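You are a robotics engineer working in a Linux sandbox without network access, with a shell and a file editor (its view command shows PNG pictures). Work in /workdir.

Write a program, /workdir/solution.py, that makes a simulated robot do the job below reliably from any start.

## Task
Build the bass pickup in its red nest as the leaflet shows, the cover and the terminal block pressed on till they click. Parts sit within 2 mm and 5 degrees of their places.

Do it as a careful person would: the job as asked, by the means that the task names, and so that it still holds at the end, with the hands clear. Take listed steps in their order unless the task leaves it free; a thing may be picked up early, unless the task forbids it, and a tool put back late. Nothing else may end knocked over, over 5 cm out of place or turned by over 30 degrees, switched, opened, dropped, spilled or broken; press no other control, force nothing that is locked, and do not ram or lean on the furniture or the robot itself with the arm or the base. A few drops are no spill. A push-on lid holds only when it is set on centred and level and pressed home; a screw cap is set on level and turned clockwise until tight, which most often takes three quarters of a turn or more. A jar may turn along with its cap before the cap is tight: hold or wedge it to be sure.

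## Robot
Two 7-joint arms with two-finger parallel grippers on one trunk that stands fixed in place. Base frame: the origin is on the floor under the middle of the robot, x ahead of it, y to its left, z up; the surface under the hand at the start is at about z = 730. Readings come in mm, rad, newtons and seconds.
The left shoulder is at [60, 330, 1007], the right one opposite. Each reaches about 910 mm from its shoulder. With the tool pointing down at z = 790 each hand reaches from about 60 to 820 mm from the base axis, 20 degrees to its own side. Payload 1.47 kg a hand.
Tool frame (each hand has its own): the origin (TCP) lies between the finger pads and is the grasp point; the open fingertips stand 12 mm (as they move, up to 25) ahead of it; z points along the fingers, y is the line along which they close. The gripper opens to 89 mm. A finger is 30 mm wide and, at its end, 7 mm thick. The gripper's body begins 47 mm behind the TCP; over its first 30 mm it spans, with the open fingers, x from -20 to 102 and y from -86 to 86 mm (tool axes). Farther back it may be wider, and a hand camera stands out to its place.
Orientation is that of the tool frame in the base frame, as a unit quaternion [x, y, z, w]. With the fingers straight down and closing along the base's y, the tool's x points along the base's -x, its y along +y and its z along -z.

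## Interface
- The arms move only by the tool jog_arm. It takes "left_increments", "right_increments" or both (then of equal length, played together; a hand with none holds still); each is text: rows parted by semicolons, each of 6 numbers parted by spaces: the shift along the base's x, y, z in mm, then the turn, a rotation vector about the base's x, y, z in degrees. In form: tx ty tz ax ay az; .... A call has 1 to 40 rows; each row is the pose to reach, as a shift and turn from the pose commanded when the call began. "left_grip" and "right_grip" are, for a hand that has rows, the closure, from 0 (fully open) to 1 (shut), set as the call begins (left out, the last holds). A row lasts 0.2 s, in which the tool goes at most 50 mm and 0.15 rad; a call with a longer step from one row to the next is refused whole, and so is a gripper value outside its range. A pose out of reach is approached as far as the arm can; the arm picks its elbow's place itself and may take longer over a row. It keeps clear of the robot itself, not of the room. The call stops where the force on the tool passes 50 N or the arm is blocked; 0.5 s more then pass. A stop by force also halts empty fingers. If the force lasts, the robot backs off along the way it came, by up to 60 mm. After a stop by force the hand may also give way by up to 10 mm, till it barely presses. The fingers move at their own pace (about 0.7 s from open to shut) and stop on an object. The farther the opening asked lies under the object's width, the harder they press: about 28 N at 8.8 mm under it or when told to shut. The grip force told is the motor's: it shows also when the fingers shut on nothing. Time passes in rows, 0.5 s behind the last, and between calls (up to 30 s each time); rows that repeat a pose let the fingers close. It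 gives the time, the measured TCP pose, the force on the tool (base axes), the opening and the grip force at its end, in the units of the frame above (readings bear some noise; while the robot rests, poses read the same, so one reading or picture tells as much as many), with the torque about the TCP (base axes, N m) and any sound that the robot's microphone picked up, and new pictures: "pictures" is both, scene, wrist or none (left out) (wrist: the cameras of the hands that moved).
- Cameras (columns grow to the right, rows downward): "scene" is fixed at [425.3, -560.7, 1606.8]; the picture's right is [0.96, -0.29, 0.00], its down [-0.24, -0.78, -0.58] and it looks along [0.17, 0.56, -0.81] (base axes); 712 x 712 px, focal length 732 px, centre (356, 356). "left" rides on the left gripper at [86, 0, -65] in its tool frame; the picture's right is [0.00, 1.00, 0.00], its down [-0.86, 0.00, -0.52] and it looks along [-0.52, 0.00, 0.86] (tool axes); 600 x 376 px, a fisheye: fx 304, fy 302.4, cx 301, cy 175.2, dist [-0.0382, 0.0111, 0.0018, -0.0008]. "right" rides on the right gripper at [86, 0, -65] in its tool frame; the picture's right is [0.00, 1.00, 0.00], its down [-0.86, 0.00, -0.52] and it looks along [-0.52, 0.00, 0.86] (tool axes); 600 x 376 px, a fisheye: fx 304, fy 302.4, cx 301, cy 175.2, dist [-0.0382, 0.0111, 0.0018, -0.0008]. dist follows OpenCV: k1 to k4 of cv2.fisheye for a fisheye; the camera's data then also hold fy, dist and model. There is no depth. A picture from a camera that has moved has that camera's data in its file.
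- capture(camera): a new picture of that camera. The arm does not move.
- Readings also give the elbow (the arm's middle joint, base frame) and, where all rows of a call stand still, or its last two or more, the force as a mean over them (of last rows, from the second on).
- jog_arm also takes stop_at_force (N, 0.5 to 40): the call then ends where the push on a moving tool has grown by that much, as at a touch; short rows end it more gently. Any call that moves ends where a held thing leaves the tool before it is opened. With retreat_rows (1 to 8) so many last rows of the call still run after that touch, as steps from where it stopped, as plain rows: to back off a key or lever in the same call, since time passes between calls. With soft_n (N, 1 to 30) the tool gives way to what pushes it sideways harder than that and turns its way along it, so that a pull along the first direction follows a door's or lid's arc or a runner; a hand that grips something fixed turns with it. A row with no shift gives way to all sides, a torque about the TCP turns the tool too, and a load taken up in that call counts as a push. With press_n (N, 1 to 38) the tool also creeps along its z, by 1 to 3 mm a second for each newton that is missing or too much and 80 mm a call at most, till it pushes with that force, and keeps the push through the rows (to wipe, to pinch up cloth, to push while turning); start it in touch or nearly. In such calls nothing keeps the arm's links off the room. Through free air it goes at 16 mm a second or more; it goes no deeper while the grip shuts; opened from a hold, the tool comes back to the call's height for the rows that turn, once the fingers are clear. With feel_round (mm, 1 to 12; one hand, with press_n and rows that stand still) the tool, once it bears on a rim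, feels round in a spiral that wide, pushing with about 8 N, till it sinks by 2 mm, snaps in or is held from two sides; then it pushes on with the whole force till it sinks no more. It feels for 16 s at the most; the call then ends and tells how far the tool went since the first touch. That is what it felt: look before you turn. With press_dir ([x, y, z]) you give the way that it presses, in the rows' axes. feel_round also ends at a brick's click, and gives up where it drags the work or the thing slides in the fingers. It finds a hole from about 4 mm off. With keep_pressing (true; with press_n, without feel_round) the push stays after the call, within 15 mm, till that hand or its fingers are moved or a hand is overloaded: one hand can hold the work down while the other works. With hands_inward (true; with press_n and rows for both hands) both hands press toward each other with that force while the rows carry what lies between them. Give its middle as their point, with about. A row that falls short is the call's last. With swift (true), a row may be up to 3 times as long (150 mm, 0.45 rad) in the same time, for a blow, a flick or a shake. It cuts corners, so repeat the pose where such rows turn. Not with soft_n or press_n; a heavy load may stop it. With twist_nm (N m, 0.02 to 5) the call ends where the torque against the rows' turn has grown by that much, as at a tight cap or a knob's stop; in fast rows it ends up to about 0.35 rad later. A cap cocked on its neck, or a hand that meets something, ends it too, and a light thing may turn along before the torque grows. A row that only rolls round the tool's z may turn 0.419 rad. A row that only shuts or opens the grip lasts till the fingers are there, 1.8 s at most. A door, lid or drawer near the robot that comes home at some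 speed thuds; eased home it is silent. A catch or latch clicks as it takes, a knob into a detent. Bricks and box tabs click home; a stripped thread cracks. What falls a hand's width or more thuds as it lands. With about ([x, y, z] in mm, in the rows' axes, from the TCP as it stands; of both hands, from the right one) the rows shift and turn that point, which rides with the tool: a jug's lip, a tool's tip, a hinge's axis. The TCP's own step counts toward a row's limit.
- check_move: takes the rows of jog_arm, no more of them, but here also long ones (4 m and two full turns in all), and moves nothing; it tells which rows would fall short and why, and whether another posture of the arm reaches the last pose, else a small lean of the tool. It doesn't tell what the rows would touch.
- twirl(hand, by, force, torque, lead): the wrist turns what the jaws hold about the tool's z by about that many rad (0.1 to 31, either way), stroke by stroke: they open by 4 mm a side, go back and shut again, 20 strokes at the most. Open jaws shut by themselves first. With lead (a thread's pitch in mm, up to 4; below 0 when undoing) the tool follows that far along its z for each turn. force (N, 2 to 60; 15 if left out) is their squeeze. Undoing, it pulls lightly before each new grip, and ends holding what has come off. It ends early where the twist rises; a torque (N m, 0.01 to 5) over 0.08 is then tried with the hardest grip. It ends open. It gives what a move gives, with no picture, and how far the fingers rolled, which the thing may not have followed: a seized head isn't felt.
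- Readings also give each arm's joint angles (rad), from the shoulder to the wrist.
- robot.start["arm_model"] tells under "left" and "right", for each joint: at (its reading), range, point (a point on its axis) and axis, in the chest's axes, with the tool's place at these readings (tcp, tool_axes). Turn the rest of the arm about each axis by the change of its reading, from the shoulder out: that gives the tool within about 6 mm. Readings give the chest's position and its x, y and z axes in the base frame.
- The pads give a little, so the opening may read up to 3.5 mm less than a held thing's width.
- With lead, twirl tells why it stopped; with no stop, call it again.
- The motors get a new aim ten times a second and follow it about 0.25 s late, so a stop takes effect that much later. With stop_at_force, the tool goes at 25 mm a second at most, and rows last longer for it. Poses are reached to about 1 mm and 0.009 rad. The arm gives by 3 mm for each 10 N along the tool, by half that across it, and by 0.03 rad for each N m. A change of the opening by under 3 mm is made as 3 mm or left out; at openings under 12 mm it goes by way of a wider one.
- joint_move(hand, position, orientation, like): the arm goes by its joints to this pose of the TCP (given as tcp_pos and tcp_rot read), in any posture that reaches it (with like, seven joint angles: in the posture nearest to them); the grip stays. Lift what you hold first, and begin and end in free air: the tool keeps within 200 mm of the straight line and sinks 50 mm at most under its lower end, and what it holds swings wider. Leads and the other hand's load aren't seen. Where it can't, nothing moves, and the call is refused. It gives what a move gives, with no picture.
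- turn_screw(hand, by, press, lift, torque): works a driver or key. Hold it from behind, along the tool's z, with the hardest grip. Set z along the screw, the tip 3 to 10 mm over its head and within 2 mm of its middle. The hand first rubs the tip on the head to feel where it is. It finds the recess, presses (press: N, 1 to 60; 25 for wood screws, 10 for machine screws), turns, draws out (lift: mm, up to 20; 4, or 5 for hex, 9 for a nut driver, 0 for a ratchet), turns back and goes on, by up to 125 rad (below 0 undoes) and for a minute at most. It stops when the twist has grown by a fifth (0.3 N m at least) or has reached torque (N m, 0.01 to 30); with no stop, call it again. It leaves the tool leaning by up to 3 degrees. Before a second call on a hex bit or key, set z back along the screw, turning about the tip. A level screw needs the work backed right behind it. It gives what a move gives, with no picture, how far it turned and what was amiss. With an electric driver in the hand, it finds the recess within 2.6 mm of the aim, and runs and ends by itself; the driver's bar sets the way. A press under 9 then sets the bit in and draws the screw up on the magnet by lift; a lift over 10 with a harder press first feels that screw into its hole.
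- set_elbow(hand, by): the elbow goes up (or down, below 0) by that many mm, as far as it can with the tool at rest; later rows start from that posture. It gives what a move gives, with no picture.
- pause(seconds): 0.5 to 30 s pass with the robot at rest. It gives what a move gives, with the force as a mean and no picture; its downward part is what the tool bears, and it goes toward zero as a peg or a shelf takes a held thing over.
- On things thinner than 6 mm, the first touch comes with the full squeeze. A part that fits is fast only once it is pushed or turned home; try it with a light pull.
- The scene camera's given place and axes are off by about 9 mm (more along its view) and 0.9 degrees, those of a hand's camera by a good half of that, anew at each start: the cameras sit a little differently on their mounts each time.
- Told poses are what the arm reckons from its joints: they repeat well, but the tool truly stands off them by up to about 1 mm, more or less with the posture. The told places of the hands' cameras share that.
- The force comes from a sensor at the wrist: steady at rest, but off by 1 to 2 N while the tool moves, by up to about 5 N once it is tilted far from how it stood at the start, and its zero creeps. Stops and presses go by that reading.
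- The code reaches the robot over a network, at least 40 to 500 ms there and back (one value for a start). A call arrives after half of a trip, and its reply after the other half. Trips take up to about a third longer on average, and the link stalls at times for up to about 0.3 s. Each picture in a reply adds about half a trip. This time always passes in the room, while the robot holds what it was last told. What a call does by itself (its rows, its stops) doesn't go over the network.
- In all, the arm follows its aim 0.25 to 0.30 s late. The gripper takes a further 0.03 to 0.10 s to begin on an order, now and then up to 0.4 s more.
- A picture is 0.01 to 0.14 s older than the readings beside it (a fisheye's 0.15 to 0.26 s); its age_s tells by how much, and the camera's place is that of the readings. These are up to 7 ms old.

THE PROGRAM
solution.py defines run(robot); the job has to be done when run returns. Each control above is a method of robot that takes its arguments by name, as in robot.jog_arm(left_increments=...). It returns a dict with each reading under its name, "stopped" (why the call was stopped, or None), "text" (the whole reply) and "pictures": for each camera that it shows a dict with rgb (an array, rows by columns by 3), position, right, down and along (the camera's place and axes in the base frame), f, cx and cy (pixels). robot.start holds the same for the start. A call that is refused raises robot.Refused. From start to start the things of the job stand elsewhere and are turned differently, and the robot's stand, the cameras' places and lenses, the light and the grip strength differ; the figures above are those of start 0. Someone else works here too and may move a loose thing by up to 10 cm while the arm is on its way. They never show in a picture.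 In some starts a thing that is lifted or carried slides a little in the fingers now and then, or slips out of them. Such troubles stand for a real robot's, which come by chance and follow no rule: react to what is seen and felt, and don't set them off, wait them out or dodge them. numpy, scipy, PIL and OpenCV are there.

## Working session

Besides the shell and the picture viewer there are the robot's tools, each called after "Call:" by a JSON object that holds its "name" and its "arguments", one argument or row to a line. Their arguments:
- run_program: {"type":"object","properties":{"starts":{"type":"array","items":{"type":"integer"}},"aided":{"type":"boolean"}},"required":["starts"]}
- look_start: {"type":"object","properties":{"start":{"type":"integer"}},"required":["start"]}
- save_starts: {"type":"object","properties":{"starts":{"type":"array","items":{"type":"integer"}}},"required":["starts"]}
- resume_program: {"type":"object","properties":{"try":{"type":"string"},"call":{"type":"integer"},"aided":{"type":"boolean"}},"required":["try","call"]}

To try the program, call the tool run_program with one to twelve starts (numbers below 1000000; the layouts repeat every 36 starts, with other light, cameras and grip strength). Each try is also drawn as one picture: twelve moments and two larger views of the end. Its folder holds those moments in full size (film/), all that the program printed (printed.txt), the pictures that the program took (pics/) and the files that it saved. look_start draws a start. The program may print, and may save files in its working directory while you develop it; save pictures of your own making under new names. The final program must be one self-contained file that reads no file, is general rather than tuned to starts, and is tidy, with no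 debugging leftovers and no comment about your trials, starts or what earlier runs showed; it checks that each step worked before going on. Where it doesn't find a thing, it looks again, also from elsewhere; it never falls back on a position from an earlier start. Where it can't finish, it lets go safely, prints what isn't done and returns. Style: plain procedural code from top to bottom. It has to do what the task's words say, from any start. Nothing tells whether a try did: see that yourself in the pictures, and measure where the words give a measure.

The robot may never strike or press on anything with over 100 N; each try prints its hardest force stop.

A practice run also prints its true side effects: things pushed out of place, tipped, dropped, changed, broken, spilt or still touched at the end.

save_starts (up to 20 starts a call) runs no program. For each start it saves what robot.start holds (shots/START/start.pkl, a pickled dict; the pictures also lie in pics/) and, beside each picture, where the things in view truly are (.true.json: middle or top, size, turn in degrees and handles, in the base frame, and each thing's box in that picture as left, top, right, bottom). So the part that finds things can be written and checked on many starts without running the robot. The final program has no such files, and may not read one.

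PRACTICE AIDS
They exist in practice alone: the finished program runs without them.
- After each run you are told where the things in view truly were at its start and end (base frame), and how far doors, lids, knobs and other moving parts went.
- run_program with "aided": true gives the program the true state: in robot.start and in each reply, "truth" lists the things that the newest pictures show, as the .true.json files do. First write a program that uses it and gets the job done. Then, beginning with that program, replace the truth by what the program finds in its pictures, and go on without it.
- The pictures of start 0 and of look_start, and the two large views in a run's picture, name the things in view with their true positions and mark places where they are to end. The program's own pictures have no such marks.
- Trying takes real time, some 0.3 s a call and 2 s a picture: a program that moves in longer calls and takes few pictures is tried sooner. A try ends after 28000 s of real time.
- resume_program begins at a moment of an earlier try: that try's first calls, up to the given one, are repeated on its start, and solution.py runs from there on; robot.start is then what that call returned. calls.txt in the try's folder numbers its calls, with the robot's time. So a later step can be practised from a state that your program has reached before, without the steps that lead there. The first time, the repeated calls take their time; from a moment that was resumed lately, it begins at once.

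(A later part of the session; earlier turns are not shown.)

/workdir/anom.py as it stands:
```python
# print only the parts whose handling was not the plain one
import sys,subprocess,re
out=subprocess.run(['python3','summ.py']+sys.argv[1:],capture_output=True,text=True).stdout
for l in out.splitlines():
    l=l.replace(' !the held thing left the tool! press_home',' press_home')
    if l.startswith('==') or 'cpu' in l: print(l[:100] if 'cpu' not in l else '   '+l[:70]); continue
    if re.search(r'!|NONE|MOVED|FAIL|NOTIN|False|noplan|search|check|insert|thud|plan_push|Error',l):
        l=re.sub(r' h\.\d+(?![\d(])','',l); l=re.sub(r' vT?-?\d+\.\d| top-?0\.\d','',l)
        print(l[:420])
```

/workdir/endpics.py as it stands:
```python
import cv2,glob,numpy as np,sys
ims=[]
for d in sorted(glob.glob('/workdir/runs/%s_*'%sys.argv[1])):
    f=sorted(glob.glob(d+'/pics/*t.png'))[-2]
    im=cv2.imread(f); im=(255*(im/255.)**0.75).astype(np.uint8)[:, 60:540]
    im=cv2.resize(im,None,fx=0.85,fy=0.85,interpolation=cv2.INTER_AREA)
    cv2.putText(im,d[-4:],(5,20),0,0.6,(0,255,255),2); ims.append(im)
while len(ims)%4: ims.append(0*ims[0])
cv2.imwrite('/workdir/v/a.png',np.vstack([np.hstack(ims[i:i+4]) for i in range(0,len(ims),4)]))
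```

```bash
cd /workdir && grep -h "touch_top\|EMPTY" runs/048_*/log.txt | cut -c1-110 | awk '{$1="";print}' | head -100; python3 anom.py runs/048_* | cut -c1-200 | head -80
```

```text
 c254 touch_top pole 2 0.25 right tilt -0
 c258 touch_top pole 3 -3.89 right tilt 0
 c259 EMPTY pole 3 False
 c290 touch_top pole 4 0.72 right tilt 0
 c319 touch_top pole 5 0.21 right tilt -0
 c337 touch_top pole 7 -3.56 right tilt -0
 c338 EMPTY pole 7 False
 c379 touch_top cover 2.46 right tilt 0
 c409 touch_top block 2.00 right tilt -0
 c198 touch_top pole 2 -0.02 right tilt 0
 c202 touch_top pole 3 -3.14 right tilt -0
 c203 EMPTY pole 3 False
 c233 touch_top pole 4 -0.37 right tilt -0
 c289 touch_top pole 5 0.09 right tilt -0
 c318 touch_top pole 7 -3.52 right tilt -0
 c319 EMPTY pole 7 False
 c362 touch_top cover 1.70 right tilt -0
 c203 touch_top pole 2 -0.07 right tilt -0
 c207 touch_top pole 3 -3.62 right tilt -0
 c208 EMPTY pole 3 False
 c240 touch_top pole 4 -0.20 right tilt -0
 c260 touch_top pole 5 3.60 left tilt -0
 c150 touch_top pole 2 -0.31 right tilt -0
 c154 touch_top pole 3 -3.33 right tilt -0
 c155 EMPTY pole 3 False
 c185 touch_top pole 4 0.27 right tilt -0
 c203 touch_top pole 5 0.14 right tilt 0
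 c221 touch_top pole 7 -3.25 right tilt 0
 c222 EMPTY pole 7 False
 c304 touch_top cover 1.85 right tilt 0
 c347 touch_top block 1.25 right tilt 0
 c235 touch_top pole 2 -0.82 right tilt -0
 c239 touch_top pole 3 -3.08 right tilt 0
 c240 EMPTY pole 3 False
 c270 touch_top pole 4 -0.01 right tilt -0
 c289 touch_top pole 5 0.21 right tilt 0
 c307 touch_top pole 7 -3.53 right tilt 0
 c308 EMPTY pole 7 False
 c353 touch_top cover 2.41 right tilt 0
 c304 touch_top pole 2 -0.28 left tilt 10
 c311 touch_top pole 3 -3.47 left tilt 10
 c312 EMPTY pole 3 False
 c344 touch_top pole 4 -0.18 left tilt 10
 c364 touch_top pole 5 -0.10 left tilt -0
 c382 touch_top pole 7 -3.35 left tilt -0
 c383 EMPTY pole 7 False
 c426 touch_top cover 1.92 left tilt -0
 c457 touch_top block 1.24 right tilt 0
 c144 touch_top pole 2 -0.22 left tilt -0
 c148 touch_top pole 3 -3.67 left tilt -0
 c149 EMPTY pole 3 False
 c183 touch_top pole 4 -0.25 left tilt -0
 c202 touch_top pole 5 0.16 left tilt 0
 c221 touch_top pole 7 -3.82 left tilt 0
 c222 EMPTY pole 7 False
 c269 touch_top cover 1.24 left tilt -0
 c193 touch_top pole 2 -0.15 right tilt 0
 c197 touch_top pole 3 -3.37 right tilt -0
 c198 EMPTY pole 3 False
 c228 touch_top pole 4 -0.29 right tilt 0
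 c246 touch_top pole 5 0.24 right tilt 0
 c263 touch_top pole 7 -3.85 right tilt -0
 c264 EMPTY pole 7 False
 c306 touch_top cover 1.75 right tilt -0
 c144 touch_top pole 2 0.18 left tilt 0
 c148 touch_top pole 3 -3.14 left tilt 0
 c149 EMPTY pole 3 False
 c181 touch_top pole 4 0.14 left tilt -0
 c212 touch_top pole 5 -0.12 left tilt -1
 c231 touch_top pole 7 -3.32 left tilt -0
 c232 EMPTY pole 7 False
 c287 touch_top cover 1.37 left tilt 0
 c187 touch_top pole 2 0.06 right tilt 0
 c191 touch_top pole 3 -3.41 right tilt -0
 c192 EMPTY pole 3 False
 c223 touch_top pole 4 -0.80 right tilt -0
 c241 touch_top pole 5 0.37 right tilt 0
 c259 touch_top pole 7 -3.36 right tilt -0
 c260 EMPTY pole 7 False
 c303 touch_top cover 1.64 right tilt -0
 c346 touch_top block 0.28 right tilt 1
 c188 touch_top pole 2 0.17 right tilt 0
 c192 touch_top pole 3 -3.89 right tilt 0
 c193 EMPTY pole 3 False
 c224 touch_top pole 4 0.64 right tilt 0
 c242 touch_top pole 5 -0.75 right tilt 0
 c260 touch_top pole 7 -3.36 right tilt -0
 c261 EMPTY pole 7 False
 c303 touch_top cover 1.82 right tilt -0
 c351 touch_top block 1.80 right tilt 1
 c181 touch_top pole 2 -0.58 right tilt 0
 c185 touch_top pole 3 -3.87 right tilt -0
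 c186 EMPTY pole 3 False
 c216 touch_top pole 4 0.44 right tilt 0
 c234 touch_top pole 5 0.47 right tilt 0
 c251 touch_top pole 7 -3.67 right tilt 0
 c252 EMPTY pole 7 False
 c293 touch_top cover 2.16 right tilt 0
== runs/048_start5020
140 show failed TypeError('<lambda>() takes 2 positional arguments but 3 w :  MAP x w54.0 T(r t6 c0.4) !the held thing left the tool! insert baseplate lost fit(0.2,-0.1,0.4;0.1,1.5).12 fit(-1.0,0.5,3.
344 show failed TypeError('<lambda>() takes 2 positional arguments but 3 w :  x w5.5 T(l t-0 c4.0 stage) set_down spacer True x w5.5 T(r t-0 c1.3) !the held thing left the tool! insert spacer 1 lost s
394 show failed TypeError('<lambda>() takes 2 positional arguments but 3 w :  x w5.5 T(l t26 c8.7) feel[1.6,-0.7,0.1] in(1.6,-0.8,1.3/0.9) fit(0.7,-0.0,-1.5;0.1,0.1).53
451 show failed TypeError('<lambda>() takes 2 positional arguments but 3 w :  x w12.0 T(r t14 c3.5) h.54(-2.2,0.1,-0.2) h.54(-2.2,0.1,-0.2) feel[-1.1,-1.1,-1.8] in(-0.6,-1.1,0.2/0.1) fit(0.3,0.3,1.5;1
512 show failed TypeError('<lambda>() takes 2 positional arguments but 3 w :  x w22.4 T(l t46 c27.8 stage) set_down cream True x w22.0 T(r t-0 c0.1) in(0.4,0.3,-0.6/0.0) fit(-0.2,-0.0,-0.1;0.0,0.2).94
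625 show failed TypeError('<lambda>() takes 2 positional arguments but 3 w :  xMOVED search_near black True [595.3   94.25 74 x w22.0 T(r t-0 c1.5) insert black bobbin lost search_near black True [596
652 show failed TypeError('<lambda>() takes 2 positional arguments but 3 w :  x w9.1 T(r t-0 c2.2) in(0.2,-0.3,3.0/3.7) fit(-0.0,0.0,0.2;0.0,0.0).40
694 show failed TypeError('<lambda>() takes 2 positional arguments but 3 w :  x w9.7 T(r t-0 c2.1) in(-0.2,-0.2,3.4/3.7) fit(0.0,-0.1,-0.2;0.0,0.0).57 fit(-0.1,0.1,0.8;0.0,0.0).61
731 show failed TypeError('<lambda>() takes 2 positional arguments but 3 w :  x w9.1 T(r t7 c2.7) h.57(-1.9,-0.4,-0.1) feel[-1.0,-0.5,-12.8] in(-0.5,-0.2,3.2/3.7) fit(-0.0,0.0,-1.6;0.0,0.0).58
778 show failed TypeError('<lambda>() takes 2 positional arguments but 3 w :  x w9.7 T(r t-0 c2.1) in(0.3,-0.2,2.8/3.7) fit(0.0,-0.0,-0.5;0.0,0.0).53 fit(-0.0,-0.3,0.2;0.0,0.0).51
851 show failed TypeError('<lambda>() takes 2 positional arguments but 3 w :  x w9.1 T(r t-0 c1.9) !the held thing left the tool! insert pole 5 lost search_near pole True [ 687.22 -333.15   x w9.7 T(r
881 show failed TypeError('<lambda>() takes 2 positional arguments but 3 w :  x w9.7 T(r t-0 c2.1) feel[0.6,-0.2,-13.4] in(0.5,0.4,3.3/3.7) fit(0.0,0.1,-0.6;0.0,0.0).64
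919 show failed TypeError('<lambda>() takes 2 positional arguments but 3 w :  x w9.1 T(r t-0 c2.1) in(-0.0,-0.2,3.1/3.7) fit(0.1,0.1,-0.6;0.0,0.0).68
947 show failed TypeError('<lambda>() takes 2 positional arguments but 3 w :  x w9.1 T(r t-0 c2.1) in(-0.0,0.3,3.8/3.7) fit(0.0,0.0,-0.7;0.0,0.0).51
984 show failed TypeError('<lambda>() takes 2 positional arguments but 3 w :  x w51.7 T(r t6 c0.1) in(0.4,-0.1,0.5/0.0) HEARD-snap press_home cover True
1052 show failed TypeError('<lambda>() takes 2 positional arguments but 3 w :  x x w22.0 T(r t48 c20.5 stage) set_down block True x w22.0 T(r t0 c0.5) in(-0.0,0.5,1.5/0.0) HEARD-snap press_home block 
   1067.5 c414 cpu 65 elbow (555.0, 3) nest [ 702.9  -127.52  761.79]
== runs/048_start5056
101 show failed TypeError('<lambda>() takes 2 positional arguments but 3 w :  MAP x w54.0 T(r t6 c0.4) in(0.3,-0.1,0.2/0.0) fit(0.1,0.6,-0.4;-0.0,-0.1).53
182 show failed TypeError('<lambda>() takes 2 positional arguments but 3 w :  x w5.8 T(l t-0 c4.0 stage) set_down spacer True x w5.8 T(r t-0 c1.4) feel[-1.1,-1.0,0.2] in(-1.2,-0.7,0.5/1.0) fit(0.3,0.1
247 show failed TypeError('<lambda>() takes 2 positional arguments but 3 w :  x w5.8 T(l t26 c8.4) feel[-1.4,1.6,-0.6] feel[0.4,-1.4,-0.1]? in(-0.8,-0.1,1.2/0.9) fit(0.2,-0.6,-0.3;0.1,0.5).61
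297 show failed TypeError('<lambda>() takes 2 positional arguments but 3 w :  x w11.9 T(r t14 c3.5) feel[0.7,-0.3,-2.3] in(1.1,0.6,0.6/0.1) fit(-1.3,1.3,4.9;37.0,0.1).39 fit(0.0,0.3,0.1;-0.1,-0.0).65
383 show failed TypeError('<lambda>() takes 2 positional arguments but 3 w :  x w22.0 !the held thing left the tool! T(l t46 c27.8 stage) set_down cream False search_near cream True [822.67 112.23 74 
459 show failed TypeError('<lambda>() takes 2 positional arguments but 3 w :  x w22.0 T(r t-0 c1.5) !the held thing left the tool! insert black bobbin lost search_near black True [628.4  -29.14 74 x w
488 show failed TypeError('<lambda>() takes 2 positional arguments but 3 w :  x w9.4 T(r t-0 c2.2) in(0.0,0.5,3.3/3.7) fit(-0.0,0.0,0.1;0.0,0.0).37
532 show failed TypeError('<lambda>() takes 2 positional arguments but 3 w :  x w9.7 T(r t-0 c2.2) in(0.1,-0.2,2.9/3.7) fit(0.1,0.1,0.4;0.0,0.0).54 fit(0.0,-0.1,0.1;0.0,0.0).50
564 show failed TypeError('<lambda>() takes 2 positional arguments but 3 w :  x w9.4 T(r t-0 c2.1) h.63(-1.7,0.1,-0.1) h.63(-1.7,0.1,-0.1) h.66(-1.6,0.1,-0.1) in(0.4,0.3,3.5/3.7) fit(0.1,0.1,0.1;0.0,0
607 show failed TypeError('<lambda>() takes 2 positional arguments but 3 w :  x w9.7 T(r t7 c2.7) in(0.3,0.4,3.2/3.7) fit(0.0,-0.0,0.8;0.0,0.0).38 fit(0.0,0.1,0.5;0.0,0.0).36
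799 show failed TypeError('<lambda>() takes 2 positional arguments but 3 w :  x w9.4 T(r t-0 c1.9) !the held thing left the tool! insert pole 5 lost search_near pole True [ 681.66 -415.56   xMOVED x w
860 show failed TypeError('<lambda>() takes 2 positional arguments but 3 w :  x w9.7 T(r t-0 c2.1) !the held thing left the tool! insert pole 6 lost search_near pole True [ 704.93 -280.61   x w9.4 T(r
895 show failed TypeError('<lambda>() takes 2 positional arguments but 3 w :  x w9.7 T(r t-0 c2.1) in(0.2,-0.2,3.1/3.7) fit(0.1,0.1,-0.5;0.0,0.0).59
920 show failed TypeError('<lambda>() takes 2 positional arguments but 3 w :  x w9.7 T(r t-0 c2.1) in(0.1,-0.5,2.7/3.7) fit(-0.0,0.1,0.1;0.0,0.0).46
960 show failed TypeError('<lambda>() takes 2 positional arguments but 3 w :  x w51.5 T(r t6 c0.1) feel[-1.9,-0.2,-15.0] in(-1.1,0.2,1.2/0.0) HEARD-snap HEARD-pop press_home cover True
1063 show failed TypeError('<lambda>() takes 2 positional arguments but 3 w :  HEARD-snap x x w22.0 T(r t48 c20.5 stage) !the held thing left the tool! set_down block False search_near block True [ 60
   1079.9 c408 cpu 71 elbow (553.9, 3) nest [ 702.99 -127.16  762.02]
== runs/048_start6001
89 show failed TypeError('<lambda>() takes 2 positional arguments but 3 w :  MAP x w54.0 T(l t-0 c0.3) in(0.2,-0.5,0.6/0.0) fit(0.4,0.2,0.1;0.4,-0.7).53
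128 show failed TypeError('<lambda>() takes 2 positional arguments but 3 w :  x w5.5 T(l t-0 c1.8) feel[-0.8,0.4,0.1] in(-0.8,0.3,-0.1/1.0) fit(0.1,-0.1,-0.3;-0.5,-0.2).59
185 show failed TypeError('<lambda>() takes 2 positional arguments but 3 w :  x w5.5 T(l t-0 c1.2) h.54(2.0,0.1,-0.1) h.54(2.0,0.1,-0.1) h.63(2.0,0.1,-0.1) feel[-0.9,0.8,0.0]? in(-0.2,0.8,-0.6/1.0) fi
228 show failed TypeError('<lambda>() takes 2 positional arguments but 3 w :  x w12.0 T(l t-0 c0.4) feel[-1.0,0.8,-1.9] in(-0.2,0.7,0.3/0.1) fit(-0.2,-0.2,-0.1;3.7,0.0).66
287 show failed TypeError('<lambda>() takes 2 positional arguments but 3 w :  x w22.1 T(l t26 c11.7) insert cream bobbin lost search_near cream True [820.31 232.86 74 x w22.1 T(l t26 c8.9) in(0.3,-0.1
518 show failed TypeError('<lambda>() takes 2 positional arguments but 3 w :  x w22.1 T(l t-0 c1.5) !the held thing left the tool! insert black bobbin lost fit(0.1,1.4,-2.2;-0.2,-0.5).12 fit(0.3,0.8,5
545 show failed TypeError('<lambda>() takes 2 positional arguments but 3 w :  x w9.6 T(l t-0 c1.9) in(0.2,-0.0,4.1/3.7) fit(-0.0,0.0,1.2;0.0,0.0).52
595 show failed TypeError('<lambda>() takes 2 positional arguments but 3 w :  x w9.6 T(r t-0 c2.1) feel[-0.4,-0.3,-12.9] in(0.1,-0.2,2.4/3.7) fit(-0.1,0.1,0.3;0.0,0.0).46 fit(-0.0,0.1,1.0;0.0,0.0).48
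634 show failed TypeError('<lambda>() takes 2 positional arguments but 3 w :  x w9.2 T(l t7 c2.7) in(0.1,-0.2,3.7/3.7) fit(-0.0,0.0,-0.2;0.0,0.0).45
689 show failed TypeError('<lambda>() takes 2 positional arguments but 3 w :  x w9.2 T(r t-0 c2.2) h.72(-1.6,0.1,-0.1) in(-0.2,0.4,2.8/3.7) fit(-0.0,0.0,0.7;0.0,0.0).43 fit(-0.0,0.1,1.4;0.0,0.0).54
   1711.7 c551 cpu 121 elbow (598.2, 140) nest [652.16 -26.54 761.85]
== runs/048_start6004
88 show failed TypeError('<lambda>() takes 2 positional arguments but 3 w :  MAP x w54.0 T(l t-0 c0.3) in(-0.0,0.0,-0.3/0.0) fit(0.1,0.2,0.1;0.1,-0.6).54
125 show failed TypeError('<lambda>() takes 2 positional arguments but 3 w :  x w5.5 T(l t-0 c1.8) feel[0.1,0.5,0.1] in(0.5,0.5,-0.4/1.0) fit(-0.1,0.4,-0.1;-0.4,0.0).54
170 show failed TypeError('<lambda>() takes 2 positional arguments but 3 w :  x w5.5 T(l t-0 c1.2) feel[-0.9,0.1,0.1] in(-0.4,0.2,0.0/1.0) fit(-0.2,0.5,0.2;0.1,-0.3).54
211 show failed TypeError('<lambda>() takes 2 positional arguments but 3 w :  x w12.0 T(l t-0 c0.4) feel[-0.2,-0.4,0.1] in(0.0,-0.4,-0.1/0.1) fit(0.3,-0.3,-0.5;1.0,0.4).65
259 show failed TypeError('<lambda>() takes 2 positional arguments but 3 w :  x w22.1 T(l t26 c15.7 stage) set_down cream True x w22.1 T(l t-0 c0.3) in(0.5,0.0,0.1/0.0) fit(0.3,-0.1,-0.6;-0.2,-0.4).93
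296 show failed TypeError('<lambda>() takes 2 positional arguments but 3 w :  x w22.1 T(l t-0 c2.4) in(0.3,-0.2,4.4/4.9) fit(0.4,0.2,0.8;-0.2,-0.3).47
330 show failed TypeError('<lambda>() takes 2 positional arguments but 3 w :  x w9.6 T(r t-0 c2.0) in(0.4,0.1,3.3/3.7) fit(0.1,-0.1,0.2;0.0,0.0).48
370 show failed TypeError('<lambda>() takes 2 positional arguments but 3 w :  x w9.1 T(r t-0 c2.1) h.64(1.5,0.1,0.1) h.64(1.5,0.1,0.1) in(0.2,0.2,2.1/3.7) fit(-0.0,0.1,-0.2;0.0,0.0).40 fit(-0.1,0.1,-0
406 show failed TypeError('<lambda>() takes 2 positional arguments but 3 w :  x w9.1 T(r t-0 c2.1) in(0.3,-0.1,3.0/3.7) fit(0.1,-0.1,-1.2;0.0,0.0).46
446 show failed TypeError('<lambda>() takes 2 positional arguments but 3 w :  x w9.6 T(r t-0 c2.1) in(-0.6,0.6,2.5/3.7) fit(0.0,-0.1,-1.2;0.0,0.0).53 fit(-0.0,0.0,0.7;0.0,0.0).43
486 show failed TypeError('<lambda>() takes 2 positional arguments but 3 w :  x w9.1 T(r t-0 c1.9) in(0.4,0.1,3.5/3.7) fit(0.0,0.0,-1.0;0.0,0.0).58 fit(-0.0,-0.0,0.4;0.0,0.0).46
518 show failed TypeError('<lambda>() takes 2 positional arguments but 3 w :  x w9.6 T(r t-0 c2.1) feel[-0.4,-0.2,0.2] in(-0.3,-0.2,2.9/3.7) fit(0.1,0.2,-0.4;0.0,0.0).60
578 show failed TypeError('<lambda>() takes 2 positional arguments but 3 w :  x w9.6 T(r t-0 c2.1) !the held thing left the tool! insert pole 7 lost search_near pole True [ 549.88 -101.2    x w9.6 T(l
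673 show failed TypeError('<lambda>() takes 2 positional arguments but 3 w :  x w9.1 T(l t-0 c4.5 stage) set_down pole True xNONE search_near pole True [532.28  -0.29 744 w8.9 T(r t-26 c16.6 stage) se
708 show failed TypeError('<lambda>() takes 2 positional arguments but 3 w :  x w51.6 T(r t4 c0.5) in(-0.2,-0.4,0.9/0.0) HEARD-snap press_home cover True
802 show failed TypeError('<lambda>() takes 2 positional arguments but 3 w :  x x w22.1 T(r t0 c3.3 stage) set_down block True x x w22.1 T(r t-22 c10.4 stage) set_down block True x w22.1 T(r t0 c0.5) 
   821.1 c352 cpu 70 elbow (595.0, 121) nest [652.15 -27.52 761.76]
== runs/048_start6007
99 show failed TypeError('<lambda>() takes 2 positional arguments but 3 w :  MAP x w54.0 T(r t5 c0.3) feel[-0.5,-0.4,0.0] in(-0.1,-0.3,-0.4/0.0) fit(-0.0,0.0,0.2;-0.1,0.8).53
183 show failed TypeError('<lambda>() takes 2 positional arguments but 3 w :  x w5.6 T(l t7 c3.6) !the held thing left the tool! insert spacer 1 lost search_near spacer True [617.97 215.49 7 x w5.6 T(
223 show failed TypeError('<lambda>() takes 2 positional arguments but 3 w :  x w5.6 T(l t-0 c1.3) feel[-1.3,0.7,0.1] in(-1.0,0.7,0.5/1.0) fit(0.0,-0.5,0.7;-0.0,-0.1).52
267 show failed TypeError('<lambda>() takes 2 positional arguments but 3 w :  x w12.0 T(l t7 c1.6) feel[0.1,0.7,0.0] in(0.1,1.3,-0.7/0.1) fit(-0.1,-0.4,-0.1;0.2,0.1).64
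322 show failed TypeError('<lambda>() takes 2 positional arguments but 3 w :  x w22.1 T(l t26 c16.6 stage) set_down cream True x w22.1 T(r t-0 c0.1) in(0.1,0.2,-0.4/0.0) fit(-0.0,0.2,0.5;0.0,0.4).92
531 show failed TypeError('<lambda>() takes 2 positional arguments but 3 w :  x w22.1 T(l t-0 c2.2) !the held thing left the tool! insert black bobbin lost fit(-0.1,0.8,-2.1;-0.1,0.7).17 fit(0.4,1.1,3
569 show failed TypeError('<lambda>() takes 2 positional arguments but 3 w :  x w9.5 T(r t-0 c1.9) feel[-1.2,-1.2,0.3] in(-0.6,-1.3,3.2/3.7) fit(-0.0,-0.0,0.2;0.0,0.0).52
621 show failed TypeError('<lambda>() takes 2 positional arguments but 3 w :  x w9.5 T(l t14 c4.2) in(-0.1,-0.5,6.7/8.2) fit(-0.0,-0.0,0.4;0.0,0.0).52 fit(-0.1,-0.1,1.6;0.0,0.0).51
656 show failed TypeError('<lambda>() takes 2 positional arguments but 3 w :  x w9.2 T(r t-0 c2.1) h.64(-1.7,0.1,-0.1) h.64(-1.7,0.1,-0.1) h.65(-1.5,0.1,-0.1) in(0.2,-0.1,3.6/3.7) fit(-0.0,0.1,-0.8;0.
700 show failed TypeError('<lambda>() takes 2 positional arguments but 3 w :  x w9.2 T(r t-0 c2.1) in(-0.0,-0.1,3.2/3.7) fit(0.0,-0.0,-1.0;0.0,0.0).60 fit(0.0,-0.3,-0.1;0.0,0.0).51
739 show failed TypeError('<lambda>() takes 2 positional arguments but 3 w :  x w9.5 T(r t-0 c1.9) feel[0.0,0.0,-13.0] in(-0.2,-0.2,2.6/3.7) fit(-0.0,0.0,-0.8;0.0,0.0).39 fit(-0.2,-0.0,0.3;0.0,0.0).53
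768 show failed TypeError('<lambda>() takes 2 positional arguments but 3 w :  x w9.2 T(r t-0 c2.1) feel[0.1,0.5,-14.4] in(0.2,0.6,2.8/3.7) fit(0.0,-0.0,0.0;0.0,0.0).67
817 show failed TypeError('<lambda>() takes 2 positional arguments but 3 w :  x w9.5 T(r t-0 c2.1) feel[-0.8,-0.6,0.1] in(-0.6,-0.5,2.6/3.7) fit(0.0,0.0,-0.1;0.0,0.0).59
```

```bash
cd /workdir && grep -n "pole" runs/048_start6001/log.txt | cut -c1-190 | head -90
```

```text
3:  52.8 c14 map_parts baseplate:[481 121 742] block:[ 618 -332  746]L cream:[824 233 746] cover:[ 515 -201  750] magnet:[627 166 751] spacer:[658 264 751],[618 264 751] black:[586 346 746] 
145: 521.5 c172 examine pole #172 [528.01 -99.55 750.85] d[-0.99 -1.05  0.  ] lean 0
148: 529.6 c177 take pole left tilt -0 cost 1.9 drop 3.7 open 19 seat True w 9.6 
149: 533.3 c178 sight_held pole #178 [ 1.29 -0.13  0.05  0.    0.08 -0.  ] 0.59
150: 533.3 c178 sight_held pole #178 [ 1.29 -0.13  0.05  0.    0.08 -0.  ] 0.59
152: 535.1 c179 sight_held pole #179 [ 1.15 -0.13  0.07  0.    0.1  -0.  ] 0.54
155: 540.2 c181 feel_in pole 1 True [ 0.23 -0.    4.14] drop 3.7
157: 545.1 c184 sight_fitted pole 1 #184 [-0.03  0.01  1.16  0.    0.    0.  ] 0.52
159: 553.4 c186 examine pole #186 [ 716.22 -165.48  750.85] d[ 1.22 -2.48  0.  ] lean 0
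162: 561.4 c191 take pole right tilt -0 cost 2.1 drop 3.7 open 19 seat True w 9.6 
163: 564.1 c192 sight_held pole #192 [ 0.75 -0.04  0.12  0.01  0.14  0.  ] 0.68
164: 564.1 c192 sight_held pole #192 [ 0.75 -0.04  0.12  0.01  0.14  0.  ] 0.68
166: 565.9 c193 sight_held pole #193 [ 0.7  -0.17  0.01  0.01  0.08  0.  ] 0.76
170: 573.0 c196 feel_in pole 2 True [ 0.07 -0.18  2.39] drop 3.7
172: 577.9 c199 sight_fitted pole 2 #199 [-0.06  0.15  0.3   0.    0.    0.  ] 0.46
174: 584.8 c200 sight_fitted pole 2 #200 [-0.04  0.09  0.96  0.    0.    0.  ] 0.48
177: 593.2 c203 touch_top pole 2 -0.07 right tilt -0
181: 601.2 c207 touch_top pole 3 -3.62 right tilt -0
182: 602.9 c208 EMPTY pole 3 False
183: 611.8 c210 examine pole #210 [729.64  80.8  750.85] d[ 1.14 -0.7   0.  ] lean 0
186: 619.9 c215 take pole left tilt 7 cost 2.7 drop 3.7 open 19 seat True w 9.2 
187: 622.6 c216 sight_held pole #216 [0.92 0.03 0.08 0.   0.12 0.  ] 0.46
188: 622.6 c216 sight_held pole #216 [0.92 0.03 0.08 0.   0.12 0.  ] 0.46
190: 624.4 c217 sight_held pole #217 [ 1.01  0.01  0.12  0.    0.14 -0.  ] 0.45
193: 629.5 c219 feel_in pole 3 True [ 0.1  -0.23  3.69] drop 3.7
195: 634.3 c222 sight_fitted pole 3 #222 [-0.01  0.   -0.17  0.    0.    0.  ] 0.45
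197: 643.5 c224 examine pole #224 [ 733.71 -250.59  750.85] d[-0.79 -0.59  0.  ] lean 0
200: 652.3 c229 take pole right tilt -0 cost 2.2 drop 3.7 open 19 seat True w 9.2 
201: 660.2 c230 sight_held pole #230 [-1.48  0.01  0.1  -0.01 -0.08  0.  ] 0.72
202: 660.2 c230 sight_held pole #230 [-1.48  0.01  0.1  -0.01 -0.08  0.  ] 0.72
204: 662.0 c231 sight_held pole #231 [-1.65  0.04  0.11 -0.01 -0.09  0.  ] 0.72
207: 667.1 c233 feel_in pole 4 True [-0.21  0.37  2.84] drop 3.7
209: 672.0 c236 sight_fitted pole 4 #236 [-0.01  0.01  0.69  0.    0.    0.  ] 0.43
211: 678.9 c237 sight_fitted pole 4 #237 [-0.01  0.06  1.38  0.    0.    0.  ] 0.54
214: 687.4 c240 touch_top pole 4 -0.20 right tilt -0
216: 697.8 c243 examine pole #243 [655.97  92.33 750.85] d[ 0.97 -1.17  0.  ] lean 0
219: 705.9 c248 take pole left tilt -0 cost 1.9 drop 3.7 open 19 seat True w 9.2 
220: 710.1 c249 sight_held pole #249 [ 1.3   0.05  0.06 -0.    0.09 -0.  ] 0.55
221: 710.1 c249 sight_held pole #249 [ 1.3   0.05  0.06 -0.    0.09 -0.  ] 0.55
223: 711.9 c250 sight_held pole #250 [ 1.41  0.07  0.07 -0.    0.08 -0.  ] 0.50
227: 723.6 c253 feel_in pole 5 True [0.6  0.1  3.85] drop 3.7
229: 728.5 c256 sight_fitted pole 5 #256 [ 0.05 -0.01 -0.68  0.    0.    0.  ] 0.44
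231: 735.4 c257 sight_fitted pole 5 #257 [-0.05 -0.   -1.41  0.    0.    0.  ] 0.48
234: 742.1 c260 touch_top pole 5 3.60 left tilt -0
235: 743.9 c261 check pole 5 NOT SEATED
236: 743.9 c261 plan pole 5 NONE at [640.9   11.76 776.44  -0.    -0.   -90.3 ]
237: 752.9 c262 examine pole #262 NONE
238: 793.8 c269 search_near pole False 
239: 804.3 c270 examine pole #270 [492.63 -81.99 750.85] d[-1.87 -1.49  0.  ] lean 0
242: 812.4 c275 take pole left tilt -0 cost 1.9 drop 3.7 open 19 seat True w 9.6 
243: 816.2 c276 sight_held pole #276 [ 0.39 -0.12  0.    0.    0.09  0.  ] 0.38
244: 816.2 c276 sight_held pole #276 [ 0.39 -0.12  0.    0.    0.09  0.  ] 0.38
246: 818.4 c277 sight_held pole #277 [ 0.44  0.19  0.02  0.    0.07 -0.  ] 0.54
248: 820.0 c278 sight_held pole #278 [ 0.29  0.22  0.01 -0.    0.07  0.  ] 0.46
250: 821.6 c279 sight_held pole #279 [ 0.24  0.21  0.05 -0.    0.1   0.  ] 0.46
256: 861.6 c285 feel_in pole 5 False [ 1.52  3.32 20.66] drop 3.7
257: 863.3 c286 sight_held pole #286 [ 5.02  0.05 -1.88 -0.01  0.08  0.  ] 0.43
259: 865.5 c287 sight_held pole #287 [ 1.82 -0.19  0.2   0.01  0.09  0.  ] 0.35
264: 896.1 c291 feel_in pole 5 False [-4.11 -6.94 16.1 ] drop 3.7
265: 900.4 c293 sight_held pole #293 [ 5.24  0.1  -2.08 -0.01  0.01 -0.  ] 0.43
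267: 909.3 c298 set_down pole True
268: 909.3 c298 insert pole 5 back
269: 911.4 c299 examine pole #299 [524.28  -0.4  750.85] d[-5.6  -0.62  0.  ] lean 0
270: 913.6 c300 examine pole #300 [523.22  -0.4  750.85] d[-1.06  0.   -0.  ] lean 0
273: 922.0 c305 take pole left tilt -0 cost 1.9 drop 3.7 open 19 seat True w 9.6 
274: 924.6 c306 sight_held pole #306 [ 1.33  0.02  0.06  0.    0.07 -0.  ] 0.36
275: 924.6 c306 sight_held pole #306 [ 1.33  0.02  0.06  0.    0.07 -0.  ] 0.36
277: 926.8 c307 sight_held pole #307 [ 1.34  0.08  0.1  -0.01  0.1   0.  ] 0.41
279: 928.4 c308 sight_held pole #308 [ 1.44  0.09  0.09 -0.    0.07 -0.  ] 0.42
281: 929.9 c309 sight_held pole #309 [ 1.4   0.16  0.12 -0.01  0.09 -0.  ] 0.45
288: 964.8 c319 feel_in pole 5 False [-1.29 -9.97 17.58] drop 3.7
289: 966.6 c320 sight_held pole #320 [ 1.53  0.18  0.1  -0.    0.08 -0.  ] 0.58
291: 968.6 c321 sight_held pole #321 [1.33 0.03 0.04 0.   0.02 0.  ] 0.45
293: 970.4 c322 sight_held pole #322 [ 5.01  0.33 -2.05 -0.02 -0.01 -0.  ] 0.37
295: 972.5 c323 sight_held pole #323 [ 4.68  0.19 -2.1  -0.01  0.02 -0.  ] 0.51
300:1002.8 c327 feel_in pole 5 False [-1.04 -9.93 14.82] drop 3.7
301:1007.1 c329 sight_held pole #329 [2.08 0.04 0.13 0.   0.09 0.  ] 0.56
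303:1015.4 c334 set_down pole True
304:1015.4 c334 insert pole 5 back
305:1017.1 c335 examine pole #335 [528.2    0.07 750.85] d[-2.04 -0.03  0.  ] lean 0
308:1025.3 c340 take pole left tilt -0 cost 1.9 drop 3.7 open 19 seat True w 9.2 
309:1027.6 c341 sight_held pole #341 [ 1.88 -0.16  0.09  0.01  0.08 -0.  ] 0.59
310:1027.6 c341 sight_held pole #341 [ 1.88 -0.16  0.09  0.01  0.08 -0.  ] 0.59
312:1029.5 c342 sight_held pole #342 [ 0.18  0.1   0.01  0.01 -0.04 -0.  ] 0.42
314:1031.0 c343 sight_held pole #343 [-0.01  0.11  0.03  0.    0.04  0.  ] 0.42
316:1032.7 c344 sight_held pole #344 [0.05 0.11 0.04 0.   0.04 0.  ] 0.40
322:1073.8 c351 feel_in pole 5 False [ 2.01  1.93 21.93] drop 3.7
323:1075.1 c352 sight_held pole #352 [ 1.66 -0.03  0.15  0.    0.08 -0.  ] 0.31
325:1077.2 c353 sight_held pole #353 [ 1.8  -0.02  0.12  0.01  0.06  0.  ] 0.31
327:1079.2 c354 sight_held pole #354 [ 0.39 -0.    0.04 -0.    0.03  0.  ] 0.36
```

```bash
cd /workdir && nproc && uptime && for d in runs/048_*; do f=$(ls -tr $d/pics | head -1); l=$(ls -t $d/pics | head -1); echo $d $(stat -c %y $d/pics/$f | cut -c12-19) $(stat -c %y $d/pics/$l | cut -c12-19) $(stat -c %y $d/log.txt | cut -c12-19) $(stat -c %y $d/film.png | cut -c12-19) $(ls $d/pics | wc -l); done; grep -n -i "stop\|force" runs/048_start6010/log.txt | cut -c1-170 | head; grep -n -A3 -B3 "^ *26[01]\b\|^26[01]" runs/048_start6001/calls.txt | cut -c1-260 | head -20
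```

```text
2
 17:59:11 up  1:11,  0 users,  load average: 0.01, 0.02, 0.05
runs/048_start5020 00:00:00 00:00:00 17:23:09 00:00:00 258
runs/048_start5056 00:00:00 00:00:00 17:27:05 00:00:00 268
runs/048_start6001 00:00:00 00:00:00 17:57:24 00:00:00 390
runs/048_start6004 00:00:00 00:00:00 17:18:36 00:00:00 224
runs/048_start6007 00:00:00 00:00:00 17:24:09 00:00:00 246
runs/048_start6010 00:00:00 00:00:00 17:26:57 00:00:00 280
runs/048_start6013 00:00:00 00:00:00 17:20:39 00:00:00 196
runs/048_start6016 00:00:00 00:00:00 17:17:09 00:00:00 206
runs/048_start6019 00:00:00 00:00:00 17:17:45 00:00:00 200
runs/048_start6022 00:00:00 00:00:00 17:19:15 00:00:00 218
runs/048_start6025 00:00:00 00:00:00 17:17:17 00:00:00 212
runs/048_start6028 00:00:00 00:00:00 17:17:44 00:00:00 208
207: 687.5 c253    ! the force on the tool passed its limit at 50 N (the readings are from after the stop)  F [-0.6  0.4  0.3] w 0.0
257-257 735.4 s jog_arm
258-258 738.2 s jog_arm
259-259 739.5 s jog_arm
260:260 742.1 s jog_arm
261:261 743.9 s jog_arm
262-262 752.9 s jog_arm
263-263 755.8 s jog_arm
264-264 760.7 s jog_arm
```

```bash
cd /workdir && sed -n 325,425p src/f_work.py && grep -n -A22 "^def lower" src/c_motion.py && sed -n 228,236p runs/048_start6001/log.txt | cut -c1-200
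```

```text
            let_go(move, snug_opening(move["width"]))
            return "in"
        if not is_held(move):
            return "lost"
        view = rise(hand, goal[2, 3] + ENTRY[kind] + 6 - aim(hand)[2, 3], look=True)["view"]
    return "back" if set_down(kind, move, held, plan_aside(name, move, held, origin)) else "lost"


def touch_top(name):
    """Bring a hand's fingertips down onto a part in its seat. Returns how much too high the part feels."""
    kind = kind_of(name)
    opening, spins = (37, (0, 180)) if kind == "cover" else (0, (90, 270))
    top = seat_of(name) @ shift(z=SIZE[kind][2] / 2)
    poses = np.array([top @ on_fingertips(spin, tilt, opening) for tilt in (0, 10, 20) for spin in spins])
    blocked = lift_needed(raised(poses, 1), hand_boxes(opening, opening), obstacles()) > 0
    costs = np.array([take_cost(hand, poses) + 50 * blocked + np.repeat([0, 3, 6], 2) for hand in HANDS])
    h, p = np.unravel_index(costs.argmin(), costs.shape)
    hand, goal = HANDS[h], poses[p]
    view = travel(hand, raised(goal, 24), opening, look=True)["view"]
    goal = sight_seat(view, name, moved(seat_of(name), SOLIDS[kind], 1.0)) @ inverse(seat_of(name)) @ goal
    jog(hand, between(aim(hand), raised(goal, 22), 4))
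    lower(hand, raised(goal, -3.5), 3, 10.5)
    return (tool(hand) - goal)[2, 3]


def press_home(name):
    """Press on a part with the fingertips till it clicks. Returns whether it did."""
    clicks = session["clicks"]
    touch_top(name)
    hand = session["hand"]
    for force in (22, 37):
        if session["clicks"] == clicks:
            jog(hand, [aim(hand)] * 8, press_n=force, press_dir=[0, 0, -1])
    rise(hand, 20)
    return session["clicks"] > clicks


def feels_seated(name):
    """Whether a fingertip finds a part's top as high as it stands in its seat."""
    higher = touch_top(name)
    rise(session["hand"], 32)
    return abs(higher) < 2


def is_seated(kind, offset, share):
    """Whether a sighting shows a part in its seat. A bar, or a part that should have clicked, gets less room."""
    errors = carry(offset, corners_of(kind)) - corners_of(kind)
    return (share > 0.5 * USUAL_SHARE[kind] and np.abs(errors[:, :2]).max() < 1.8 and offset[2, 3] > -2.8
            and errors[:, 2].max() < (1.2 if kind in CLICKING + BARS else 2.0 + 0.01 * SIZE[kind][0]))


def check_spacers(view):
    """Note as loose again a spacer that was tipped while the magnet went in beside it."""
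    for name in ("spacer 1", "spacer 2"):
        if is_tipped(view, pose_in_nest(name)):
            loose["spacer"].insert(0, pose_in_nest(name))
            fitted["magnet"] = SEATS["magnet"]
            del fitted[name]


def check(name):
    """Look at a part that has been let go. Note it as fitted if it sits in its seat, else as loose.

    A pole is hard to tell from its neighbours, so one that looks amiss is also felt for."""
    kind, seat, hands = kind_of(name), seat_of(name), [session["hand"]]
    views = [rise(session["hand"], 18, FULL_OPEN, look=True)["view"]]
    if kind in BARS:
        views += filter(None, [look_at(seat[:3, 3], 125, [Z + side * 0.8 * seat[:3, 1] for side in (1, -1)], hands)])
    sightings = [sight_fitted(views, name)]
    if not is_seated(kind, *sightings[0]):
        other_side = 2 * Z - unit((camera(views[-1]) - seat)[:3, 3] * (1, 1, 0))
        view = look_at(seat[:3, 3], 135, [other_side], hands)
        sightings += [sight_fitted(views * (kind in BARS) + [view], name)] if view else []
    if is_seated(kind, *sightings[-1]):
        offset = sightings[-1][0]
        fitted[name] = (SEATS[name] @ shift(*np.clip(offset[:2, 3], -0.8, 0.8))
                        @ turn(Z, np.clip(heading(offset[:3, 0]), -1, 1)))
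        if kind == "magnet":
            check_spacers(aligned(views[0], name))
        return True
    if kind == "pole" and feels_seated(name):
        fitted[name] = SEATS[name]
        return True
    offset, share = best_of(sightings)
    session["astray"].add(kind)
    if share > 0.6 * USUAL_SHARE[kind]:
        loose[kind].insert(0, seat @ offset)
    else:
        search_near(kind, seat[:3, 3])
    return False


def install(name, aside=False):
    """Fit one part, or only move it aside, out of another's way. Returns whether that is done."""
    kind, searches, misses, cleared = kind_of(name), 0, 0, 0
    for _ in range(4 if aside else 12):
        pose, move = reach_for(name)
        if aside and move is None:
            break
        if pose is None:
            searches += 1
```

```bash
cd /workdir && cp solution.py dev_048.py && cp final_047.py solution.py && cat src_bak_047/*.py | cmp - solution.py && echo same && python3 -m pyflakes solution.py; awk 'length>120' solution.py | wc -l; grep -n "open(\|pickle\|truth\|np.load\|imread\|imwrite\|dev \|DEBUG" solution.py | head; grep -n "print(" solution.py; wc -l solution.py; ls runs/047_start5020; find runs/047_start50* -name 'solution.py' | head -1 | xargs -r -I{} cmp {} solution.py && echo cmp-done
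echo; sed -n 196,214p runs/048_start6010/log.txt | cut -c1-170
echo; for d in runs/048_*; do echo $d lost=$(grep -c "left the tool\| lost" $d/log.txt) clicks=$(grep -c "press_home .* True" $d/log.txt); done
python3 endpics.py 048
```

```text
same
0
555:        print(f"The {hand} arm keeps its posture:", refusal)
2149:        print("Had to stop:", trouble)
2152:    print("Not done: " + ", ".join(missing()) if missing() else "The pickup is built.")
2152 solution.py
calls.txt
film.png
printed.txt
solution.py
cmp-done

 664.0 c242 sight_held cream #242 [ 0.25  0.01  0.23  0.08 -0.52  0.08] 0.86
 664.0 c242 sight_seat    d[ 0.13 -0.75  0.8   0.44 -0.23 -0.2 ] err [-0.21  1.16 20.73 -0.34 -0.39  0.41]
 665.9 c243 sight_held cream #243 [ 0.24  0.02  0.21  0.08 -0.47  0.08] 0.86
 665.9 c243 sight_seat    d[-0.21 -0.92  0.63  0.56 -0.28 -0.17] err [ 0.3   0.39 14.36 -0.28  0.19 -0.1 ]
 671.1 c245 lower touch left [-0.03  0.09  1.78] F [-0.3 -0.4  0. ]
 671.1 c245 feel_in cream bobbin True [-0.03  0.09  0.28] drop 0.0
 676.3 c248 sight_seat    d[ 0.4  -0.83  0.88  0.27 -0.2  -0.47]
 676.3 c248 sight_fitted cream bobbin #248 [-0.22 -0.07 -0.08 -0.14 -0.72  0.23] 0.94
 676.3 c248 install show failed TypeError('<lambda>() takes 2 positional arguments but 3 were given')
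 680.2 c249 examine black #249 [517.1  120.05 746.31] d[ 1.37 -0.49  2.23] lean 11
 685.9 c252 lower free left [ 0.39 -0.18 -0.43] F [-0.6  0.  -0.7]
 687.5 c253    ! the force on the tool passed its limit at 50 N (the readings are from after the stop)  F [-0.6  0.4  0.3] w 0.0
 687.5 c253 set_opening shut to 0.0
 690.9 c255 take black left tilt 11 cost 1.8 drop 4.9 open 32 seat True w 32.0 FAILED
 704.1 c258 judge black [512.27 108.01 744.2  -13.98  -3.35 164.06] 1.01
 704.1 c258 search_near black True [512.27 108.01 744.2  -13.98  -3.35 164.06]
 714.6 c259 examine black #259 [511.89 107.95 744.45] d[-0.37 -0.06  0.25] lean 9
 720.5 c262 lower free left [ 0.02 -0.2  -0.35] F [-0.5  0.4 -0.7]
 722.0 c263 set_opening shut to 22.0

runs/048_start5020 lost=8 clicks=2
runs/048_start5056 lost=8 clicks=1
runs/048_start6001 lost=3 clicks=0
runs/048_start6004 lost=3 clicks=2
runs/048_start6007 lost=5 clicks=1
runs/048_start6010 lost=5 clicks=2
runs/048_start6013 lost=1 clicks=1
runs/048_start6016 lost=0 clicks=1
runs/048_start6019 lost=3 clicks=1
runs/048_start6022 lost=1 clicks=2
runs/048_start6025 lost=0 clicks=2
runs/048_start6028 lost=1 clicks=1
python3.13: No module named pyflakes
```

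View /workdir/v/a.png

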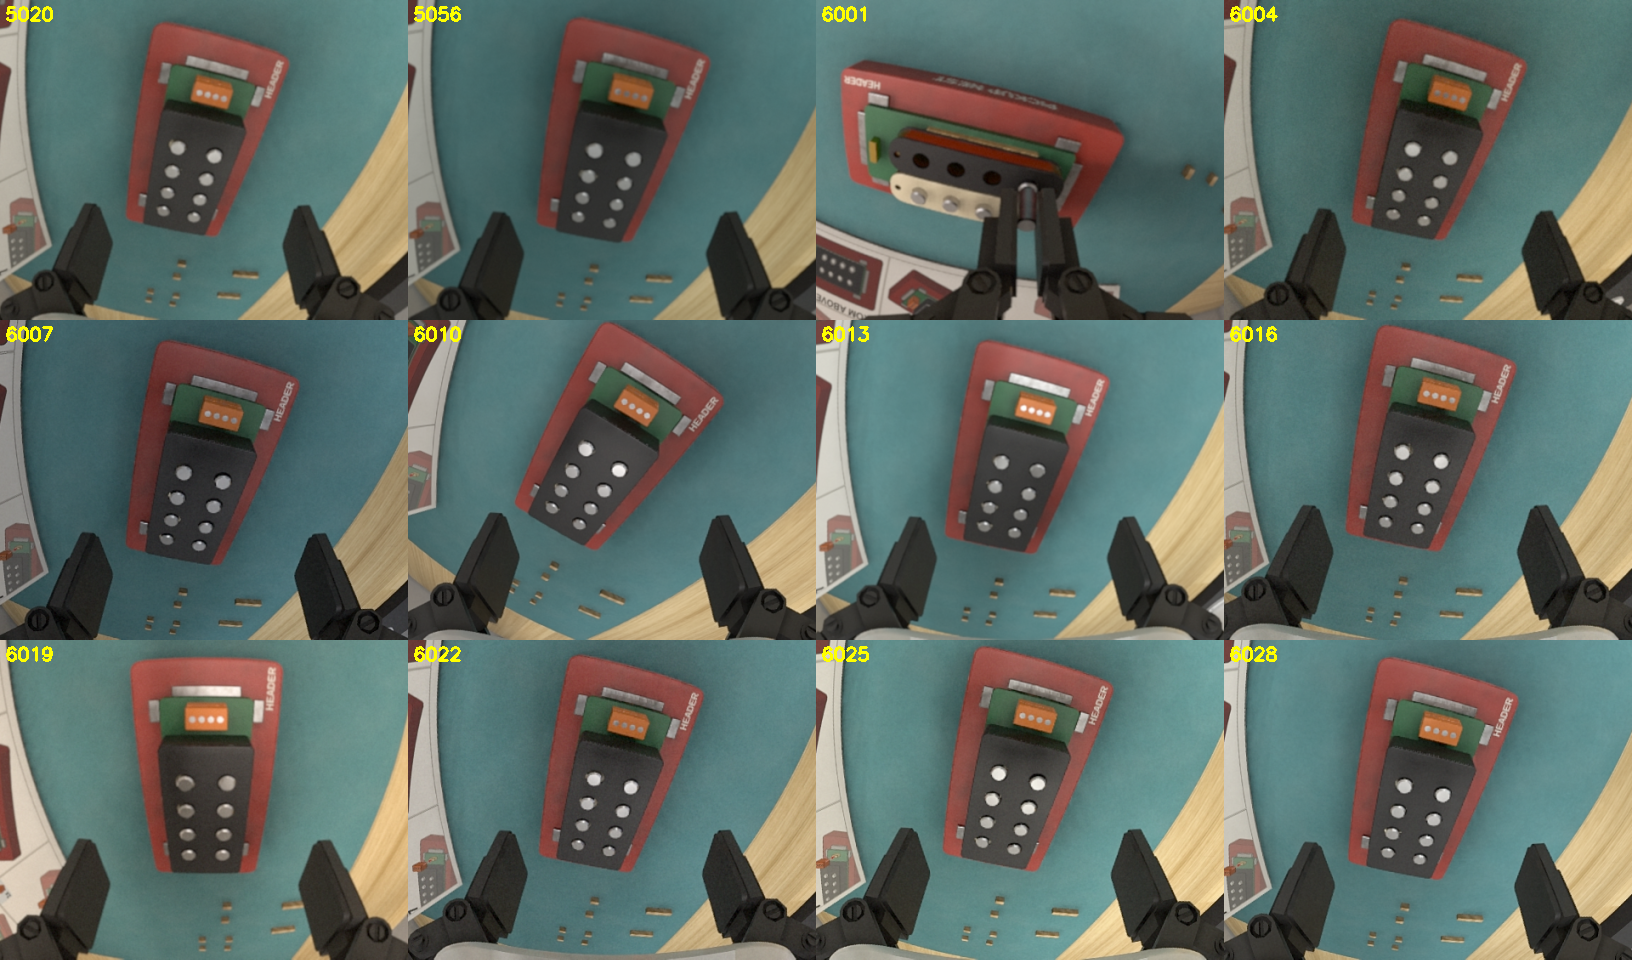

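```bash
cd /workdir && for d in runs/048_*; do echo $d snaps=$(grep -ci "HEARD.*\(snap\|click\)" $d/log.txt) slips=$(grep -c "left the tool" $d/log.txt) lost=$(grep -c "insert .* lost" $d/log.txt) thud=$(grep -ci "thud" $d/log.txt); done; cmp solution.py runs/047_start5020/solution.py && echo "solution.py is the file of run 047"; tail -qn1 runs/047_*/printed.txt | sort | uniq -c; python3 -c "import solution; print(callable(solution.run))"
```

```text
runs/048_start5020 snaps=2 slips=4 lost=4 thud=0
runs/048_start5056 snaps=3 slips=5 lost=3 thud=0
runs/048_start6001 snaps=0 slips=1 lost=2 thud=0
runs/048_start6004 snaps=2 slips=2 lost=1 thud=0
runs/048_start6007 snaps=2 slips=3 lost=2 thud=0
runs/048_start6010 snaps=2 slips=3 lost=2 thud=0
runs/048_start6013 snaps=2 slips=1 lost=0 thud=0
runs/048_start6016 snaps=2 slips=0 lost=0 thud=0
runs/048_start6019 snaps=2 slips=2 lost=1 thud=0
runs/048_start6022 snaps=2 slips=1 lost=0 thud=0
runs/048_start6025 snaps=2 slips=0 lost=0 thud=0
runs/048_start6028 snaps=2 slips=1 lost=0 thud=0
solution.py is the file of run 047
      1 Not done: pole 8, cover, block
     11 The pickup is built.
True
```

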